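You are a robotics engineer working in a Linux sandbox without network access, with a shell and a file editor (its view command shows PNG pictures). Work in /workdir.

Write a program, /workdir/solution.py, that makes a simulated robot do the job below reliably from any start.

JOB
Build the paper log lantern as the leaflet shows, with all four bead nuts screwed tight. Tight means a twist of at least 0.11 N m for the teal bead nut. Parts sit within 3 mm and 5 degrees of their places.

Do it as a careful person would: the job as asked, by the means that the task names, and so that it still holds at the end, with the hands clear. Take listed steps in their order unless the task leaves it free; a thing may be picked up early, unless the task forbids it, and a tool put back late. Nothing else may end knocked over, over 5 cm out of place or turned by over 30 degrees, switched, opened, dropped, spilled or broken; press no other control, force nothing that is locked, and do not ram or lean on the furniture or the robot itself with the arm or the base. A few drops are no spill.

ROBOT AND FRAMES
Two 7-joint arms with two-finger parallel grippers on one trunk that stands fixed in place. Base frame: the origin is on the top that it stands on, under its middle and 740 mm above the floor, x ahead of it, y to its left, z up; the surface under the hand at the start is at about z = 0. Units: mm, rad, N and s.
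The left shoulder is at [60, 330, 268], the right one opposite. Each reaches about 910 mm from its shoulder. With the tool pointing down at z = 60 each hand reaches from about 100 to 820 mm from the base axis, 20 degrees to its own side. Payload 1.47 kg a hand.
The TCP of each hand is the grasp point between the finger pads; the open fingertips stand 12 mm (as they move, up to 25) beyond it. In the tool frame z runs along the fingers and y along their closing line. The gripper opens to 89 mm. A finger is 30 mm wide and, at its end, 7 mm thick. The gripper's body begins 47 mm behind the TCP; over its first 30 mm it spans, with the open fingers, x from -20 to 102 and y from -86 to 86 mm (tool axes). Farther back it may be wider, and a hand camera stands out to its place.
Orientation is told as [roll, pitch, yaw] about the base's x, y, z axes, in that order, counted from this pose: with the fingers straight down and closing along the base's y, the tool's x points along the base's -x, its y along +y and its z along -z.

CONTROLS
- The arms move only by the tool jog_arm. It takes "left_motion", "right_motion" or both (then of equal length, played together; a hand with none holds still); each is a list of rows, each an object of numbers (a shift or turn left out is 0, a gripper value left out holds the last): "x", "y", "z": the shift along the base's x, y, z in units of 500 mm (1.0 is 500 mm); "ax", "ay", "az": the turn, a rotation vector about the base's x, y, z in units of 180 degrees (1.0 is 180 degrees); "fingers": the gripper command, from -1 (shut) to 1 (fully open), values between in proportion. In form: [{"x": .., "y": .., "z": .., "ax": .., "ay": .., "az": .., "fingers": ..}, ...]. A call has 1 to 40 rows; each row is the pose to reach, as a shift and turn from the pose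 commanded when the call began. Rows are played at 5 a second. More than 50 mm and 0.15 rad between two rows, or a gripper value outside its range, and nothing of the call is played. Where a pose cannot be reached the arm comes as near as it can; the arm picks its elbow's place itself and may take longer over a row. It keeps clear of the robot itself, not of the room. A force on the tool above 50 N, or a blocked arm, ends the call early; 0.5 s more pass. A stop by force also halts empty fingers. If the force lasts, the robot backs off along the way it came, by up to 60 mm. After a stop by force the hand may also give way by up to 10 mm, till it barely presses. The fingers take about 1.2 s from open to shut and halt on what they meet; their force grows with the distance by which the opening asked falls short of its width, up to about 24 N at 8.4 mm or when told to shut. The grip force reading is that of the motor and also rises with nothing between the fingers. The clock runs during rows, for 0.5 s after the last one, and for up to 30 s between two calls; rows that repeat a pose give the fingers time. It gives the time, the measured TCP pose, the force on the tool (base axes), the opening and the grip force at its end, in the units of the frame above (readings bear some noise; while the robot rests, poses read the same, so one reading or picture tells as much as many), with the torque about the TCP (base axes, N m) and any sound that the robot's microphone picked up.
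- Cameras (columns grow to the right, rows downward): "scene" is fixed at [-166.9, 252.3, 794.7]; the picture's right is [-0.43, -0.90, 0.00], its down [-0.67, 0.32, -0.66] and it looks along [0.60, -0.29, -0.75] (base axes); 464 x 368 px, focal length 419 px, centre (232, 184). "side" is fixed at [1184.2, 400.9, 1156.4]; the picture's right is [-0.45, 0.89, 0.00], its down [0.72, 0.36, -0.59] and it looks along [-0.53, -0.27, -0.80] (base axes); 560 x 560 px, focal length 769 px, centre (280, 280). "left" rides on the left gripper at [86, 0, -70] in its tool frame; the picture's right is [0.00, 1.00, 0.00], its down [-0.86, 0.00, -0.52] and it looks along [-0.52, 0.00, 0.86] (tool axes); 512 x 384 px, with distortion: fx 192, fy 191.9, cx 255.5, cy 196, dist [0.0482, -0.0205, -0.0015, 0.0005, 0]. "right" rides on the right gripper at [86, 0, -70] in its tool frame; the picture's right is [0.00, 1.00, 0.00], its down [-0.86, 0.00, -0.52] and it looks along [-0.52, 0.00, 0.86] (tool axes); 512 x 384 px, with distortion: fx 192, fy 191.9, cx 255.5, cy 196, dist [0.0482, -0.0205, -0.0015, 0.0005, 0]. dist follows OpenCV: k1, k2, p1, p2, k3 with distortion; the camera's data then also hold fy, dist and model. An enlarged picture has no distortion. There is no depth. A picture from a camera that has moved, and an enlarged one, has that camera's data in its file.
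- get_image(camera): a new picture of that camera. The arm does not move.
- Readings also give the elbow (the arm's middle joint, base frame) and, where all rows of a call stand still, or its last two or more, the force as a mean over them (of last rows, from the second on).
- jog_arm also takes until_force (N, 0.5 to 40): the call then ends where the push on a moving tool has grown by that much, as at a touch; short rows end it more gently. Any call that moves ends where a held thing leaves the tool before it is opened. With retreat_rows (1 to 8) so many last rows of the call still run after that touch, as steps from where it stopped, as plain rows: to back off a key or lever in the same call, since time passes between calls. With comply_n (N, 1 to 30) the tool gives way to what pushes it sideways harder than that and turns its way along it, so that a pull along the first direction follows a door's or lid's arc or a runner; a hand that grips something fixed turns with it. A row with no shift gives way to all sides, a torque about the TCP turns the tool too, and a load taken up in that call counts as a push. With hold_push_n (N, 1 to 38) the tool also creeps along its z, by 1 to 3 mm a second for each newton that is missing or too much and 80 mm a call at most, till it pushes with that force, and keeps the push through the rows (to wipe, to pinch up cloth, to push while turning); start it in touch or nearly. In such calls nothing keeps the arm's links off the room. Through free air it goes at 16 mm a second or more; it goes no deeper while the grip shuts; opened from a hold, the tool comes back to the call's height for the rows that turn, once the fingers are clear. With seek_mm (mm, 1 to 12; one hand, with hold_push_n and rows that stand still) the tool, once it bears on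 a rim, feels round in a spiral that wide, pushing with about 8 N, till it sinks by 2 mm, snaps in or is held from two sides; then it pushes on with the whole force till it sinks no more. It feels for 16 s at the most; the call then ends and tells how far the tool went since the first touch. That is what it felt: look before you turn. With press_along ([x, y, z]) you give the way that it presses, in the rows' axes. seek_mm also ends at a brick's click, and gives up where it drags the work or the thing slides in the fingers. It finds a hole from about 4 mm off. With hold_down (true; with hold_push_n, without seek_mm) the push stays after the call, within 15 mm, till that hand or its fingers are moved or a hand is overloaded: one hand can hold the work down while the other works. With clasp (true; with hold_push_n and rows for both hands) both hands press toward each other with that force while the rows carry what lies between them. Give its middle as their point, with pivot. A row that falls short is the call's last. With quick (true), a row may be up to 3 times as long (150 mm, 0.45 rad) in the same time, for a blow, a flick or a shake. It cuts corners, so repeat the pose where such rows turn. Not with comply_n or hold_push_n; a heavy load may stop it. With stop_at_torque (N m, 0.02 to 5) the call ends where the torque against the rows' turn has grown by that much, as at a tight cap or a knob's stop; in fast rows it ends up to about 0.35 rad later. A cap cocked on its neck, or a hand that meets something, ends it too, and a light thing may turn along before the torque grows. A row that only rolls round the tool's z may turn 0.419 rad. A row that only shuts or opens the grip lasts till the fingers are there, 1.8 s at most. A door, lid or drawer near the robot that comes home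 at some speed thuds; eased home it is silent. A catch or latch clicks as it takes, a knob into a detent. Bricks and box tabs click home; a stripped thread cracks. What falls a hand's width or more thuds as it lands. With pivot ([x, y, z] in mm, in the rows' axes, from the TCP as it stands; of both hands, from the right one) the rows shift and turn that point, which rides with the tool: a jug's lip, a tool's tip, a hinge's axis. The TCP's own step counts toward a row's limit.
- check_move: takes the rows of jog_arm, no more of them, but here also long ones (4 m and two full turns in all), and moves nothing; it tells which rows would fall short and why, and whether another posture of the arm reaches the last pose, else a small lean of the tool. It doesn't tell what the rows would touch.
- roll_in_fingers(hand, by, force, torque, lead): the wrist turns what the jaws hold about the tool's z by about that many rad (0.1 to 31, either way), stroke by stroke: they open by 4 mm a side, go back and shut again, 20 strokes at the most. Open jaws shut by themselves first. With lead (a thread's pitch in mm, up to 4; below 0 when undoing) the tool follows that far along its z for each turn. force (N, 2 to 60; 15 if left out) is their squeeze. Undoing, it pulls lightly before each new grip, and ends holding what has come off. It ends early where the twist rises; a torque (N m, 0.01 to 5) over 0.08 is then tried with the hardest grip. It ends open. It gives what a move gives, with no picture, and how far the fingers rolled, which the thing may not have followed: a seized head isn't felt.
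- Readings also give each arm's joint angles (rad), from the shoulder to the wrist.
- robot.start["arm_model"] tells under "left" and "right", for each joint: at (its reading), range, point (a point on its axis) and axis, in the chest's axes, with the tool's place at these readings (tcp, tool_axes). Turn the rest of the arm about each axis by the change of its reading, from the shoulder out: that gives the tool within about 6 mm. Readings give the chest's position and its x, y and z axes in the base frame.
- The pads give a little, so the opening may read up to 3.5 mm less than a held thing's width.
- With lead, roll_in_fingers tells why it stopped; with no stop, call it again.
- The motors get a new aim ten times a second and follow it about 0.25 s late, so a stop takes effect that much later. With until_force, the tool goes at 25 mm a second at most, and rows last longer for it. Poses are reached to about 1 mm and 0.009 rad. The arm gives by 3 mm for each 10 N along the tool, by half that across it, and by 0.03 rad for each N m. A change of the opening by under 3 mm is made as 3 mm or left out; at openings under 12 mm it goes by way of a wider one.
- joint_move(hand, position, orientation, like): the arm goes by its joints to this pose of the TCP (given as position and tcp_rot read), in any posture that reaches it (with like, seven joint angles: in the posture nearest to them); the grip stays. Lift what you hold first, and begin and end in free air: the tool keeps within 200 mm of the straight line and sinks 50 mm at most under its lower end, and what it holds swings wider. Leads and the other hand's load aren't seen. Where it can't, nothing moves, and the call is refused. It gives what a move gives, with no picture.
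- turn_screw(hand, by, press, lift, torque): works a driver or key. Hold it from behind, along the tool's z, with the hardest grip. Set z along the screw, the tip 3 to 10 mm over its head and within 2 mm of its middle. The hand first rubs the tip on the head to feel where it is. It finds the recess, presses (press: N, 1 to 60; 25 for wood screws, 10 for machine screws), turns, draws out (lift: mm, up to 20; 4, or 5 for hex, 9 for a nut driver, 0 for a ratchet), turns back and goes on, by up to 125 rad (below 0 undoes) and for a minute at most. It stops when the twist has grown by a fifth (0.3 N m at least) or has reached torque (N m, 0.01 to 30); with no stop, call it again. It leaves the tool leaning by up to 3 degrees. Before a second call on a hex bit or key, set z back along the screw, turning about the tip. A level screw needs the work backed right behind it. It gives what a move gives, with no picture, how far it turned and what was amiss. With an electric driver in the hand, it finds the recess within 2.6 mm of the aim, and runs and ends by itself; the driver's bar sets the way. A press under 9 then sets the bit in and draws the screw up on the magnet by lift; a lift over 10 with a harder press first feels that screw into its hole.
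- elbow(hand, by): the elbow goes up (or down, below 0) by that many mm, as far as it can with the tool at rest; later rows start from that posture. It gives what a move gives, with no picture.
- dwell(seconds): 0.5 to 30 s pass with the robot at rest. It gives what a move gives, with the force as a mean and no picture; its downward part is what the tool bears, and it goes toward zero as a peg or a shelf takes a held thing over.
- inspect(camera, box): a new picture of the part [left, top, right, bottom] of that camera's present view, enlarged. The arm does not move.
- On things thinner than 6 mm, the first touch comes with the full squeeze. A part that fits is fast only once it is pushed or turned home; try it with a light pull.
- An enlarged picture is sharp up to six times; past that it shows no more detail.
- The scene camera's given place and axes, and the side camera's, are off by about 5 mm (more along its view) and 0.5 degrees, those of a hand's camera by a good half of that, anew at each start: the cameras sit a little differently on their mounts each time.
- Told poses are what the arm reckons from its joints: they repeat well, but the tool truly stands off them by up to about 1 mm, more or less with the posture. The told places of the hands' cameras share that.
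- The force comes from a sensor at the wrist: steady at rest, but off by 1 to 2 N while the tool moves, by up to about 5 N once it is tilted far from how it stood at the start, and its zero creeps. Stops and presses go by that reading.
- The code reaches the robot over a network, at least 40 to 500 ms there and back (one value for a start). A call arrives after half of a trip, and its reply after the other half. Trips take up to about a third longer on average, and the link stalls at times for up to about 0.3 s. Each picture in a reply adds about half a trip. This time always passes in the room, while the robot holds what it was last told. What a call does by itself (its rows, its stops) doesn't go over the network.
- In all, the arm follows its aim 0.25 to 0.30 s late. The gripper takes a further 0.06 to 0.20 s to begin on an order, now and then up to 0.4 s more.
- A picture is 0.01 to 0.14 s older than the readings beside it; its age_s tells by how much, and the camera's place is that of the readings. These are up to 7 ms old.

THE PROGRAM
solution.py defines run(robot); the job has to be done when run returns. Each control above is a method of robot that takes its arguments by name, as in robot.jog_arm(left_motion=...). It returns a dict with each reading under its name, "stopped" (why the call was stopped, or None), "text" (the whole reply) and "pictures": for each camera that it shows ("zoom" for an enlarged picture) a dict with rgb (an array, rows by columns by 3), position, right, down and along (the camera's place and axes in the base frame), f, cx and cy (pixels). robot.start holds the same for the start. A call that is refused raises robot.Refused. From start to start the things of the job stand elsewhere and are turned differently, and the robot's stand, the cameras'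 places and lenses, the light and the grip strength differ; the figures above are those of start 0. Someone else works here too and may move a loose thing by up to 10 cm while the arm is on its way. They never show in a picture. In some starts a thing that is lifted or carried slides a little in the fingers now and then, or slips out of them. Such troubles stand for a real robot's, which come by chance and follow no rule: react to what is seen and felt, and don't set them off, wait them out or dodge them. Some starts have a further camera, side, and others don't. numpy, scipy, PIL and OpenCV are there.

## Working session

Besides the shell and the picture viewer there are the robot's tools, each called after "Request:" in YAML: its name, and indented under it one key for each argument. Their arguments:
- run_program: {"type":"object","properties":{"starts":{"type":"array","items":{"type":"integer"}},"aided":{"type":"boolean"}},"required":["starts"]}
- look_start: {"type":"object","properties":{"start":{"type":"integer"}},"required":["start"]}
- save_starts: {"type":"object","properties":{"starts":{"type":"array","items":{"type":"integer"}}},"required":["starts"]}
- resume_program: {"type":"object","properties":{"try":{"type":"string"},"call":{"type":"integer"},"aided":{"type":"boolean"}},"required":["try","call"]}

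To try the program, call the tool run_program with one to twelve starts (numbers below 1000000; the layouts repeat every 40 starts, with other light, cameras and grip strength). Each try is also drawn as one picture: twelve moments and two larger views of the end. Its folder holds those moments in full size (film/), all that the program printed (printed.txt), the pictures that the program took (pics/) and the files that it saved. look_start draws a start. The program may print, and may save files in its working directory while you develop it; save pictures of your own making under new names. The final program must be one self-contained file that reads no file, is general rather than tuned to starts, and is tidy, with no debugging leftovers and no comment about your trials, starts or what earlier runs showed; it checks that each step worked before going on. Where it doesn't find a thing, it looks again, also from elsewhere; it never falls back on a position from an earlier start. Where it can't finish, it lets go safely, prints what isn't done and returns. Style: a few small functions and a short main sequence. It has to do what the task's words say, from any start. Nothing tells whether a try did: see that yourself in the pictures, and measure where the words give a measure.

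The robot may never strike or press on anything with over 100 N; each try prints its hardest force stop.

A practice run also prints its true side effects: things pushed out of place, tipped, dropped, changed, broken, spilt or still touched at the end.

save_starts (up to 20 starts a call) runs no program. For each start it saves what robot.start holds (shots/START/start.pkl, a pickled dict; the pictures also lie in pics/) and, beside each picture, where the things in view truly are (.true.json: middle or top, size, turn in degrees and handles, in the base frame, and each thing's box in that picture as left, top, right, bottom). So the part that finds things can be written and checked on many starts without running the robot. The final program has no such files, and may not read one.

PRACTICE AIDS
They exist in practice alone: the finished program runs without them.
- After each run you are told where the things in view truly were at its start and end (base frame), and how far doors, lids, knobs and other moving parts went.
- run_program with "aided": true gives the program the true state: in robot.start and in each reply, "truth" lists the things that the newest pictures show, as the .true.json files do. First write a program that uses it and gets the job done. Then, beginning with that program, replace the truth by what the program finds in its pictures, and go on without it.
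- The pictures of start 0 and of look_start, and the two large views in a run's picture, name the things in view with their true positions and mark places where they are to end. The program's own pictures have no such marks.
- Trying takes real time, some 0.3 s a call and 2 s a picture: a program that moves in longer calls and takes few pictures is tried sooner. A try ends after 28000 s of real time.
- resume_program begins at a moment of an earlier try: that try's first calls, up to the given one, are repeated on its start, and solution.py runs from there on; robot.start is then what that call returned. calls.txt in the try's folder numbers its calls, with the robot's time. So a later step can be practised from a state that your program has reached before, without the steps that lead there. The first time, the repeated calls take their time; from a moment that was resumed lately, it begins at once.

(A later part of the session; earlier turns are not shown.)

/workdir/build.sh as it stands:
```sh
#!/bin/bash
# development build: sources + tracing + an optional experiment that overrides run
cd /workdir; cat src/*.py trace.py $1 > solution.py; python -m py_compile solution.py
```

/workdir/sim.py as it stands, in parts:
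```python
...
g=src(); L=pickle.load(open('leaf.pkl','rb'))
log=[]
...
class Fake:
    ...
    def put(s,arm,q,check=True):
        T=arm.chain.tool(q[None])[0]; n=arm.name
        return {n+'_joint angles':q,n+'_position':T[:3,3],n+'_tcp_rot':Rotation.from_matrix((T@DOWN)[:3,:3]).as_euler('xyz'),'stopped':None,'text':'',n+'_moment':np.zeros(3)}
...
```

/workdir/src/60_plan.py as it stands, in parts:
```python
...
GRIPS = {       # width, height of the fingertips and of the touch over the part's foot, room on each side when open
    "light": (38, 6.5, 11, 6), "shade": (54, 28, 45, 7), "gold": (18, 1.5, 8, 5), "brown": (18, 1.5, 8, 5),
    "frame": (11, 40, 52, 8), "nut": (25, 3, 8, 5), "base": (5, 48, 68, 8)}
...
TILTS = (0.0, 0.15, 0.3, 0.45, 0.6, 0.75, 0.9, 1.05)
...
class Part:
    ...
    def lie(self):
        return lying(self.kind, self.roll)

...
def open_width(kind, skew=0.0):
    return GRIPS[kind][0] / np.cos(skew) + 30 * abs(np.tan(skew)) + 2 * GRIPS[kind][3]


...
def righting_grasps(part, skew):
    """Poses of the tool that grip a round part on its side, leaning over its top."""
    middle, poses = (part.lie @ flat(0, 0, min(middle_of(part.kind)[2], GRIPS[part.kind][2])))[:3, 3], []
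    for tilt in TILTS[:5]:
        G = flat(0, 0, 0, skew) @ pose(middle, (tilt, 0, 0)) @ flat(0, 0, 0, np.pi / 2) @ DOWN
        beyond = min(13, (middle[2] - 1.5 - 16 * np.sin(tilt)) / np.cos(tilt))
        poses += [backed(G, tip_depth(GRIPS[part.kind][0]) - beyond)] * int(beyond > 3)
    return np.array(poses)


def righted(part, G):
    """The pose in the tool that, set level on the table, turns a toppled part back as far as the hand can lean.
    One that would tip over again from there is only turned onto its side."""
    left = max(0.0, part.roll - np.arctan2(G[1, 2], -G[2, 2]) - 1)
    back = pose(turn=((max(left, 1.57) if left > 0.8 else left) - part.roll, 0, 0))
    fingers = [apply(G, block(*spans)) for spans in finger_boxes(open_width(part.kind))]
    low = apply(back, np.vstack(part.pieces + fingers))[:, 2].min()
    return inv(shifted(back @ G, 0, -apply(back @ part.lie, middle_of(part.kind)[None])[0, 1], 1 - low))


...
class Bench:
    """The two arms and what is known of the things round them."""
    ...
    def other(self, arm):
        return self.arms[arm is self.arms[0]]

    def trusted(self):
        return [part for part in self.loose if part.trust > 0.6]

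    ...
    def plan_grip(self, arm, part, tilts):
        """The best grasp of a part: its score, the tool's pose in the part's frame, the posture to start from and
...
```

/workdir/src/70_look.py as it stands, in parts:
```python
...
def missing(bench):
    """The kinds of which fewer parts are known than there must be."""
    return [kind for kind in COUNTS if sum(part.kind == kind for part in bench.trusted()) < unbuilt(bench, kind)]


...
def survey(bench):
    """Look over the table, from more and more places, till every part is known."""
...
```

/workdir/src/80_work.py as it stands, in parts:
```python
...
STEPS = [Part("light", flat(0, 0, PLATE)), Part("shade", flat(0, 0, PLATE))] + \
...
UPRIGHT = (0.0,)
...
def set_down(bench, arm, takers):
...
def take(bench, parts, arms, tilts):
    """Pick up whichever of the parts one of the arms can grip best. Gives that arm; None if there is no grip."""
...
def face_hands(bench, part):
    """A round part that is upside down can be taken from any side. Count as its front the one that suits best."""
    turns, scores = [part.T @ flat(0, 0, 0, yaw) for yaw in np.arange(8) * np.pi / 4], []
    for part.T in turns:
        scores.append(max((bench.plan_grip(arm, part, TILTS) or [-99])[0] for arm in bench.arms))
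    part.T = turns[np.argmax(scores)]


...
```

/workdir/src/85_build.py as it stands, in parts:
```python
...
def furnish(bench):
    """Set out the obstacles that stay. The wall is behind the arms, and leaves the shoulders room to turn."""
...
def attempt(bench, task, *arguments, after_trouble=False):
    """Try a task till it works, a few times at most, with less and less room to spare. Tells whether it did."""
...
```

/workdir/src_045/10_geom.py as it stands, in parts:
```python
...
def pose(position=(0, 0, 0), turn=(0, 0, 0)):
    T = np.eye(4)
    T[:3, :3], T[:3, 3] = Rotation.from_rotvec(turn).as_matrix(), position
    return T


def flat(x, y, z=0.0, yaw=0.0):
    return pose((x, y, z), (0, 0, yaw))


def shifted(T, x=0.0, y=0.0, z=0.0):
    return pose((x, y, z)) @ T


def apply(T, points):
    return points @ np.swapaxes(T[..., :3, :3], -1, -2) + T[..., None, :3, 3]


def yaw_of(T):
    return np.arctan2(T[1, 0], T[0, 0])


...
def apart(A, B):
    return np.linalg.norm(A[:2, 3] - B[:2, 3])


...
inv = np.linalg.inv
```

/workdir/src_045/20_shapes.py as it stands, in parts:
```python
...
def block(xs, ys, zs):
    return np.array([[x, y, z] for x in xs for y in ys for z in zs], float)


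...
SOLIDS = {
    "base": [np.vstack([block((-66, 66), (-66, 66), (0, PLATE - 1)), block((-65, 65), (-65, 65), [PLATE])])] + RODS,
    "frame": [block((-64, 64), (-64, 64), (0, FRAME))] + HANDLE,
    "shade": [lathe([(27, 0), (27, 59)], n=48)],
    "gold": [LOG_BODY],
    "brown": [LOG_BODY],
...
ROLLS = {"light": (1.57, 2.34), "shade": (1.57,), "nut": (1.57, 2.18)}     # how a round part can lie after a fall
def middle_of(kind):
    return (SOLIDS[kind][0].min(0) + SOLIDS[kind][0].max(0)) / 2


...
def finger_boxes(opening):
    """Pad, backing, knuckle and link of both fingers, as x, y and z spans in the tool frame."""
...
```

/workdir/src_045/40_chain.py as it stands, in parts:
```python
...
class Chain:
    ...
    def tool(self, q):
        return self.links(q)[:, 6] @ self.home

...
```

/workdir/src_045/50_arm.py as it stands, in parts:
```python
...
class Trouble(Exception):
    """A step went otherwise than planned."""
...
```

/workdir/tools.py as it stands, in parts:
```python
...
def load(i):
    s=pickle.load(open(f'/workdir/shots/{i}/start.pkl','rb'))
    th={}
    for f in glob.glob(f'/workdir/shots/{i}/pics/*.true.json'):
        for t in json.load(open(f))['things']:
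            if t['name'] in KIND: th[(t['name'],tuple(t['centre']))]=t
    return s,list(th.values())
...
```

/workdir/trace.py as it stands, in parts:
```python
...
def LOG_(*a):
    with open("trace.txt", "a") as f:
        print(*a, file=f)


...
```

```bash
cd /workdir && ls exp*.py; cat exp_noside.py; ls -t exp*.py | head -5 | xargs -I{} sh -c 'echo == {}; head -40 {}' | cut -c1-170 | head -150
```

```text
exp1.py
exp2.py
exp_check.py
exp_drop.py
exp_far.py
exp_first.py
exp_head.py
exp_noside.py
exp_nut.py
exp_off.py
exp_onto.py
exp_press.py
exp_res.py
exp_topple.py

_run = run
def run(robot):
    robot.start["pictures"].pop("side", None)
    _run(robot)
== exp_noside.py

_run = run
def run(robot):
    robot.start["pictures"].pop("side", None)
    _run(robot)
== exp_onto.py

import pickle
START = int(os.getcwd().split("start")[-1]); RNG = np.random.default_rng(START)
TODO = [[0, 0, 1, 10, 11, 12, 13], [2, 3, 4, 5, 6, 7, 8, 9], [1, 10, 11, 12, 13, 14], [4, 5, 6, 7, 8, 9], [0, 11, 11, 12, 12, 13], [6, 7, 7, 8, 8, 9]][START % 6]
WORD = {"gold": "gold", "brown": "brown", "nut": "nut", "light": "light", "shade": "shade", "frame": "frame"}
_insert = insert
def insert(bench, arm, step):
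    k = len(bench.built)
    if k not in TODO:
        return _insert(bench, arm, step)
    TODO.remove(k)
    hover(bench, arm, step); check_grip(arm); overlook(bench, arm, step)
    a, r = RNG.random() * 6.28, 75 * np.sqrt(RNG.random()); d = np.array([np.cos(a), np.sin(a)])
    at = bench.base.T[:2, 3] + r * d
    arm.move(shifted(arm.aim, *(at + 25 * d - arm.aim[:2, 3])))
    rows = [dict(x=-d[0] * j * 12 / 500, y=-d[1] * j * 12 / 500) for j in (1, 2, 3, 4, 4, 4)]
    rows[0]["fingers"] = (GRIPS[step.kind][0] + 8) / 44.35 - 1
    arm.call("jog_arm", arm.aim, **{arm.name + "_motion": rows}); arm.held = None
    arm.jog(shifted(arm.aim, *(bench.base.T[:2, 3] - arm.aim[:2, 3]), 25))
    truth = bench.robot.get_image(camera=arm.name)["truth"] + bench.robot.get_image(camera="scene")["truth"]
    known = [p.T[:2, 3] for p in bench.loose if p.kind == step.kind]
    seats = [bench.placed(p).T[:3, 3] + (0, 0, 9) for p in bench.built if p.kind == step.kind]
    ts = [t for t in truth if WORD[step.kind] in t["name"] and all(np.hypot(*(t["centre"][:2] - p)) > 12 for p in known)
          and all(np.linalg.norm(t["centre"] - p) > 6 for p in seats)]
    t = min(ts, key=lambda t: np.hypot(*(t["centre"][:2] - bench.base.T[:2, 3])), default=None)
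    local = t and apply(inv(bench.base.T), np.array([t["centre"]], float))[0].round()
    LOG_("NOTE DROP", k, step.kind, "r", round(r), t and (local.tolist(), round((t["yaw"] - np.degrees(yaw_of(bench.base.T))) % 180), t["tilt"]))
    if t is None or np.abs(local[:2]).max() < 125:
        views = []
        for spin in (-2.1, 0.0, 2.1):
            arm.roll(spin - arm.spin)
            views.append((wide_view(bench, arm.name).__dict__, arm.look(apply(bench.base.T, block((-90, 90), (-90, 90), (0, 60)))).__dict__))
        pickle.dump(dict(views=views, base=bench.base.T, built=k, kind=step.kind, t=t, truth=truth), open(f"drop{k}_{len(TODO)}.pkl", "wb"))
    raise Trouble("dropped")

_survey = survey
def survey(bench):
    bench.surveys = getattr(bench, "surveys", []) + [len(bench.built)]
    if bench.surveys.count(len(bench.built)) > 5:
        raise SystemExit
== exp_press.py

_confirm = confirm
def confirm(bench, arm, step):
    _confirm(bench, arm, step)
    if step.kind in LOGS:
        LOG_("NOTE there", already_there(bench, arm, step) is not None)
        let_go(arm, step.kind)
        _confirm(bench, arm, step)
        nxt = STEPS[len(bench.built) + 1]
        if nxt.kind in LOGS:
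            arm.fingers(open_width(nxt.kind)); hover(bench, arm, nxt); overlook(bench, arm, nxt)
            LOG_("NOTE empty", press_home(bench, arm, nxt))

def run(robot):
    bench = Bench(robot)
    ready = attempt(bench, find_room) and attempt(bench, prepare)
    done = ready and all(attempt(bench, add_part, step) for step in STEPS[:11])
    attempt(bench, withdraw, after_trouble=not done)
== exp_first.py


def run(robot):
    for pos, ori in (([430, 150, 520], [-1.5, 0, -0.8]), ([430, 100, 520], [-1.5, 0, -0.2])):
        try:
            r = robot.joint_move(hand="left", position=pos, orientation=ori); print(r["stopped"])
            robot.get_image(camera="left")
        except robot.Refused as e:
            print(e)
== exp_check.py


def nut_truth(bench, arm):
    truth = bench.robot.get_image(camera=arm.name).get("truth") or []
    base = [t["yaw"] for t in truth if "base" in t["name"]]
    return [(t["yaw"] - base[0]) % 360 for t in truth if base and "nut" in t["name"] and np.hypot(*(t["centre"][:2] - arm.aim[:2, 3])) < 20]

def recheck(bench, step):
    bench.built.remove(step)
    try:
        arm = able_arms(bench, step)[0]
        arm.fingers(open_width("nut"))
        hover(bench, arm, step)
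        nut = sighting(bench, arm, step, 0.5)
    finally:
        bench.built.append(step)
    if nut is None:
        raise Trouble("no nut")
    before = nut_truth(bench, arm)
    arm.move(flat(*nut[:2, 3], 113.8, yaw_of(arm.aim @ DOWN)) @ DOWN, 10.0)
    idle = arm.reading("moment")[2]
    arm.fingers(0)
    arm.jog(shifted(arm.aim, z=-3.5))
    twists = []
    while len(twists) < 8 and max(twists + [0]) < 0.125:
        arm.play(np.array([0, 0, -0.2]), arm.aim[:3, 2] * 0.03, 1)
        twists.append(round(arm.reading("moment")[2] - idle, 2))
    let_go(arm, "nut")
    LOG_("RECHECK", twists, before, nut_truth(bench, arm))

def run(robot):
    bench = Bench(robot)
    done = attempt(bench, find_room) and attempt(bench, prepare) and all(attempt(bench, add_part, step) for step in STEPS)
    if done:
        for step in STEPS[-4:-2]:
            attempt(bench, recheck, step)
    attempt(bench, withdraw, after_trouble=not done)
    print("the lantern is built" if done else "not done: " + ", ".join(NAMES[s.kind] for s in STEPS[len(bench.built):]))
```

```bash
cd /workdir && cat > t44.py <<'E'
from sim import *
s,th=load(31); f=Fake(s); b=f.b=Bench(f); b.leaflet=L[31]; furnish(b)
b.base=Part('base',flat(208,-26,0,np.radians(141))); b.built=STEPS[:14]
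for a in b.arms: b.readings.update(f.put(a,a.resting)); a.aim=a.tool
p=Part('nut',flat(333,-2,0,-np.pi/2),np.pi); b.loose=[p]; p.trust=1
t=time.time(); face_hands(b,p); print(np.degrees(yaw_of(p.T)),time.time()-t)
for a in b.arms:
    r=b.plan_grip(a,p,TILTS); print(a.name,r and (r[0],np.arccos(-r[1][2,2]),r[3]))
for kind,rolls in list(ROLLS.items())+[('nut',[np.pi])]:
  for roll in rolls:
    p=Part(kind,flat(0,0),roll)
    for G in righting_grasps(p,0.):
        H=righted(p,G); tool=inv(H); lie=tool@inv(G)@p.lie
        print(kind,roll,'lean',round(np.arccos(-G[2,2]),2),'-> tool tilt',round(np.arctan2(tool[1,2],-tool[2,2]),2),'part roll',round(np.arccos(lie[2,2].clip(-1,1)),2),'low',apply(lie,np.vstack(SOLIDS[kind]))[:,2].min().round(1))
log.clear(); p=Part('nut',flat(333,-2,0,-np.pi/2),np.pi); b.loose=[p]; p.trust=1
g["missing"]=lambda b:[]; g["sighting"]=lambda b,a,st,*r: None if r[0]>0.5 else b.base.T@st.T
print(attempt(b,add_part,STEPS[14]),log)
E
python t44.py
```

```text
135.0 1.036358118057251
left (np.float64(17.12792462999833), np.float64(0.6000000000000001), 0.0)
right (np.float64(17.288459787523106), np.float64(0.6000000000000001), 0.0)
light 1.57 lean 0.0 -> tool tilt -1.0 part roll 0.57 low 3.8
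light 1.57 lean 0.15 -> tool tilt -1.0 part roll 0.42 low 5.8
light 1.57 lean 0.3 -> tool tilt -1.0 part roll 0.27 low 8.0
light 1.57 lean 0.45 -> tool tilt -1.0 part roll 0.12 low 9.9
light 1.57 lean 0.6 -> tool tilt -0.97 part roll 0.0 low 11.3
light 2.34 lean 0.0 -> tool tilt -0.77 part roll 1.57 low 1.4
light 2.34 lean 0.15 -> tool tilt -0.62 part roll 1.57 low 1.0
light 2.34 lean 0.3 -> tool tilt -0.47 part roll 1.57 low 1.0
light 2.34 lean 0.45 -> tool tilt -0.32 part roll 1.57 low 1.0
light 2.34 lean 0.6 -> tool tilt -1.0 part roll 0.74 low 1.0
shade 1.57 lean 0.0 -> tool tilt -1.0 part roll 0.57 low 1.0
shade 1.57 lean 0.15 -> tool tilt -1.0 part roll 0.42 low 1.0
shade 1.57 lean 0.3 -> tool tilt -1.0 part roll 0.27 low 1.0
shade 1.57 lean 0.45 -> tool tilt -1.0 part roll 0.12 low 1.0
shade 1.57 lean 0.6 -> tool tilt -0.97 part roll 0.0 low 1.0
nut 1.57 lean 0.0 -> tool tilt -1.0 part roll 0.57 low 6.6
nut 1.57 lean 0.15 -> tool tilt -1.0 part roll 0.42 low 6.5
nut 1.57 lean 0.3 -> tool tilt -1.0 part roll 0.27 low 6.7
nut 1.57 lean 0.45 -> tool tilt -1.0 part roll 0.12 low 7.2
nut 2.18 lean 0.0 -> tool tilt -0.61 part roll 1.57 low 7.2
nut 2.18 lean 0.15 -> tool tilt -0.46 part roll 1.57 low 4.0
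nut 2.18 lean 0.3 -> tool tilt -0.31 part roll 1.57 low 1.0
nut 2.18 lean 0.45 -> tool tilt -1.0 part roll 0.73 low 3.0
nut 2.18 lean 0.6 -> tool tilt -1.0 part roll 0.58 low 2.7
nut 3.141592653589793 lean 0.0 -> tool tilt -1.0 part roll 2.14 low 7.2
nut 3.141592653589793 lean 0.15 -> tool tilt -1.0 part roll 1.99 low 6.1
nut 3.141592653589793 lean 0.3 -> tool tilt -1.0 part roll 1.84 low 5.1
nut 3.141592653589793 lean 0.45 -> tool tilt -1.0 part roll 1.69 low 4.4
nut 3.141592653589793 lean 0.6 -> tool tilt -0.97 part roll 1.57 low 3.6
True [('FETCH', 'nut', 'right', array([333.,  -2.]), 3.141592653589793, 8), ('FETCH', 'nut', 'right', array([399.,  73.]), 0.0, 1)]
```

```bash
cd /workdir && python - <<'E'
def sub(f,a,b,n=1):
    s=open('src/'+f).read(); assert s.count(a)==n,(f,a,s.count(a)); open('src/'+f,'w').write(s.replace(a,b))
sub('60_plan.py','''    back = pose(turn=((max(left, 1.57) if left > 0.8 else left) - part.roll, 0, 0))
''','''    steady = left < np.arctan2(GRIPS[part.kind][0] / 2, middle_of(part.kind)[2]) - 0.1
    back = pose(turn=((left if steady else max(left, 1.57)) - part.roll, 0, 0))
''')
sub('60_plan.py','''        beyond = min(13, (middle[2]''','''        beyond = min(7 if part.kind == "nut" else 13, (middle[2]''')
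E
cat exp_topple.py; cat exp_drop.py
```

```text
_run = run
def run(robot):
    start = int(os.getcwd().split("start")[-1])
    if start < 1000 or start >= 2000:
        return _run(robot)
    bench = Bench(robot); find_room(bench); attempt(bench, prepare)
    rng = np.random.default_rng(start)
    def topple(bench, kind):
        arm = take(bench, [p for p in bench.trusted() if p.kind == kind and not getattr(p, "done", 0)], bench.arms, UPRIGHT)
        if not arm:
            return
        G = inv(arm.held.T)
        axis = G[:3, 0] if kind in LOGS else G[:3, 1]
        a = rng.choice([0.8, 1.2]) if kind in LOGS else 1.2
        if (pose(turn=axis * a) @ G)[2, 0] < -0.1: a = -a
        back = pose(turn=axis * a)
        pts = np.vstack(SOLIDS[kind] + [apply(G, block(*s)) for s in finger_boxes(open_width(kind))])
        arm.held.T = inv(shifted(back @ G, *-apply(back, middle_of(kind)[None])[0, :2], 6 + 10 * rng.random() - apply(back, pts)[:, 2].min()))
        set_down(bench, arm, [arm])
        bench.loose[-1].done = 1
        p = bench.loose[-1]
        LOG_("NOTE", kind, [(t["tilt"]) for t in robot.get_image(camera=arm.name)["truth"] if np.hypot(*(t["centre"][:2] - p.T[:2, 3])) < 60])
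    for kind in ("light", "shade", "gold", "gold", "nut", "nut"):
        try:
            topple(bench, kind)
        except Trouble as t:
            LOG_("TROUBLE exp", t)
            for arm in bench.arms:
                if arm.held: arm.held.T = inv(grasps(kind, UPRIGHT)[0])
            recover(bench)
    done = all(attempt(bench, add_part, step) for step in STEPS)
    attempt(bench, withdraw, after_trouble=not done)
    print(done, len(bench.built))


_run = run
def run(robot):
    start = int(os.getcwd().split("start")[-1])
    if start < 1000:
        return _run(robot)
    bench = Bench(robot); find_room(bench); attempt(bench, prepare)
    rng = np.random.default_rng(start)
    names = {"gold": "gold", "brown": "brown", "nut": "nut", "light": "light", "shade": "shade", "frame": "frame"}
    todo = [(k, h, v) for k in ("nut", "gold", "light", "shade", "nut", "brown", "frame") for h, v in ((60, 20), (150, 20), (150, 45))]
    for kind, h, v in todo:
        try:
            plans = [(plan[0] + 5 * (np.abs(arm.q - arm.resting)[:6].max() > 0.1), arm, part) for part in bench.trusted() if part.kind == kind
                     for arm in bench.arms for plan in [bench.plan_grip(arm, part, UPRIGHT)] if plan]
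            if not plans:
                continue
            _, arm, part = max(plans, key=lambda p: p[0])
            pick(bench, arm, part, UPRIGHT)
            part, q = plan_rest_place(bench, arm, [arm])
            bench.travel(arm, q)
            a = rng.random() * 6.3; d = np.array([np.cos(a), np.sin(a), 0]) * v
            goal = shifted(part.T @ inv(arm.held.T), *(-2.2 * d[:2]), 150)
            arm.move(goal); arm.jog(shifted(goal, z=h - 150), 10.0, until_force=4)
            rows = [dict(x=d[0] * k / 500, y=d[1] * k / 500) for k in (1, 2, 3, 4, 4)]
            rows[2]["fingers"] = (GRIPS[kind][0] + 6) / 44.35 - 1
            arm.call("jog_arm", arm.aim, **{arm.name + "_motion": rows}); arm.held = None
            arm.jog(shifted(part.T @ flat(0, 0, 200, yaw_of(inv(part.T) @ arm.aim @ DOWN)) @ DOWN))
            truth = robot.get_image(camera=arm.name)["truth"] + robot.get_image(camera="scene")["truth"]
            known = [p.T[:2, 3] for p in bench.loose if p.kind == kind]
            ts = [t for t in truth if names[kind] in t["name"] and all(np.hypot(*(t["centre"][:2] - k)) > 12 for k in known)]
            t = min(ts, key=lambda t: np.hypot(*(t["centre"][:2] - part.T[:2, 3])), default=None)
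            LOG_("DROP", kind, h, v * 5, t and (np.round(t["centre"][:2] - part.T[:2, 3]).tolist(), t["centre"][2], t["size"], t["tilt"]))
            if t:
                new = Part(kind, flat(*t["centre"][:2], 0, np.radians(t["yaw"]))); new.trust = 0.5 if t["tilt"] else 1.0
                if not t["tilt"]:
                    bench.loose.append(new)
                else:
                    arm.look(np.vstack(new.clouds))
        except Trouble as trouble:
            LOG_("TROUBLE", trouble)
            try:
                recover(bench)
            except Trouble as trouble:
                LOG_("TROUBLE", trouble)
```

```bash
cd /workdir && cat > exp_right.py <<'E'

_run = run
_righting = righting_grasps
LEANS = [5]
def righting_grasps(part, skew):
    return _righting(part, skew)[:LEANS[0]]

def run(robot):
    start = int(os.getcwd().split("start")[-1])
    robot.start["pictures"].pop("side", None)
    if start < 3000:
        return _run(robot)
    bench = Bench(robot); attempt(bench, find_room); attempt(bench, prepare)
    rng = np.random.default_rng(start)
    def tilts(arm, T):
        return [t["tilt"] for t in robot.get_image(camera=arm.name)["truth"] if "nut" in t["name"] and np.hypot(*(t["centre"][:2] - T[:2, 3])) < 90]
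    def topple(bench):
        arm = take(bench, [p for p in bench.trusted() if p.kind == "nut" and not p.roll], bench.arms, UPRIGHT)
        if not arm:
            raise Trouble("no nut")
        G = inv(arm.held.T); axis = G[:3, 1]; a = 1.1
        if (pose(turn=axis * a) @ G)[2, 0] < -0.1: a = -a
        back = pose(turn=axis * a)
        pts = np.vstack(SOLIDS["nut"] + [apply(G, block(*s)) for s in finger_boxes(open_width("nut"))])
        arm.held.T = inv(shifted(back @ G, *-apply(back, middle_of("nut")[None])[0, :2], 1 + 8 * rng.random() - apply(back, pts)[:, 2].min()))
        set_down(bench, arm, [arm])
        bench.last = bench.loose[-1].T
        LOG_("NOTE toppled", tilts(arm, bench.last))
    def right(bench):
        for _ in range(4):
            if "nut" in missing(bench):
                survey(bench)
            part = min([p for p in bench.trusted() if p.kind == "nut"], key=lambda p: apart(p.T, bench.last))
            if part.roll == np.pi:
                face_hands(bench, part)
            roll = part.roll
            arm = take(bench, [part], bench.arms, TILTS if roll else UPRIGHT)
            if not arm:
                LEANS[0] = 5
                raise Trouble("no grip")
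            roll = part.roll
            set_down(bench, arm, [arm, bench.other(arm)])
            bench.last = bench.loose[-1].T
            LOG_("NOTE set", roll, LEANS[0], tilts(arm, bench.last))
            if not roll:
                return
    for k in range(7):
        LEANS[0] = [2, 5, 1, 3, 2, 4, 3][k]
        attempt(bench, topple, after_trouble=True) and attempt(bench, right)
    attempt(bench, withdraw, after_trouble=True)
E
./build.sh exp_right.py && python sim.py '[9]'
```

```text
9 OK lllllrllrllllllll base [321. 268.] False [] 362 30 []
```

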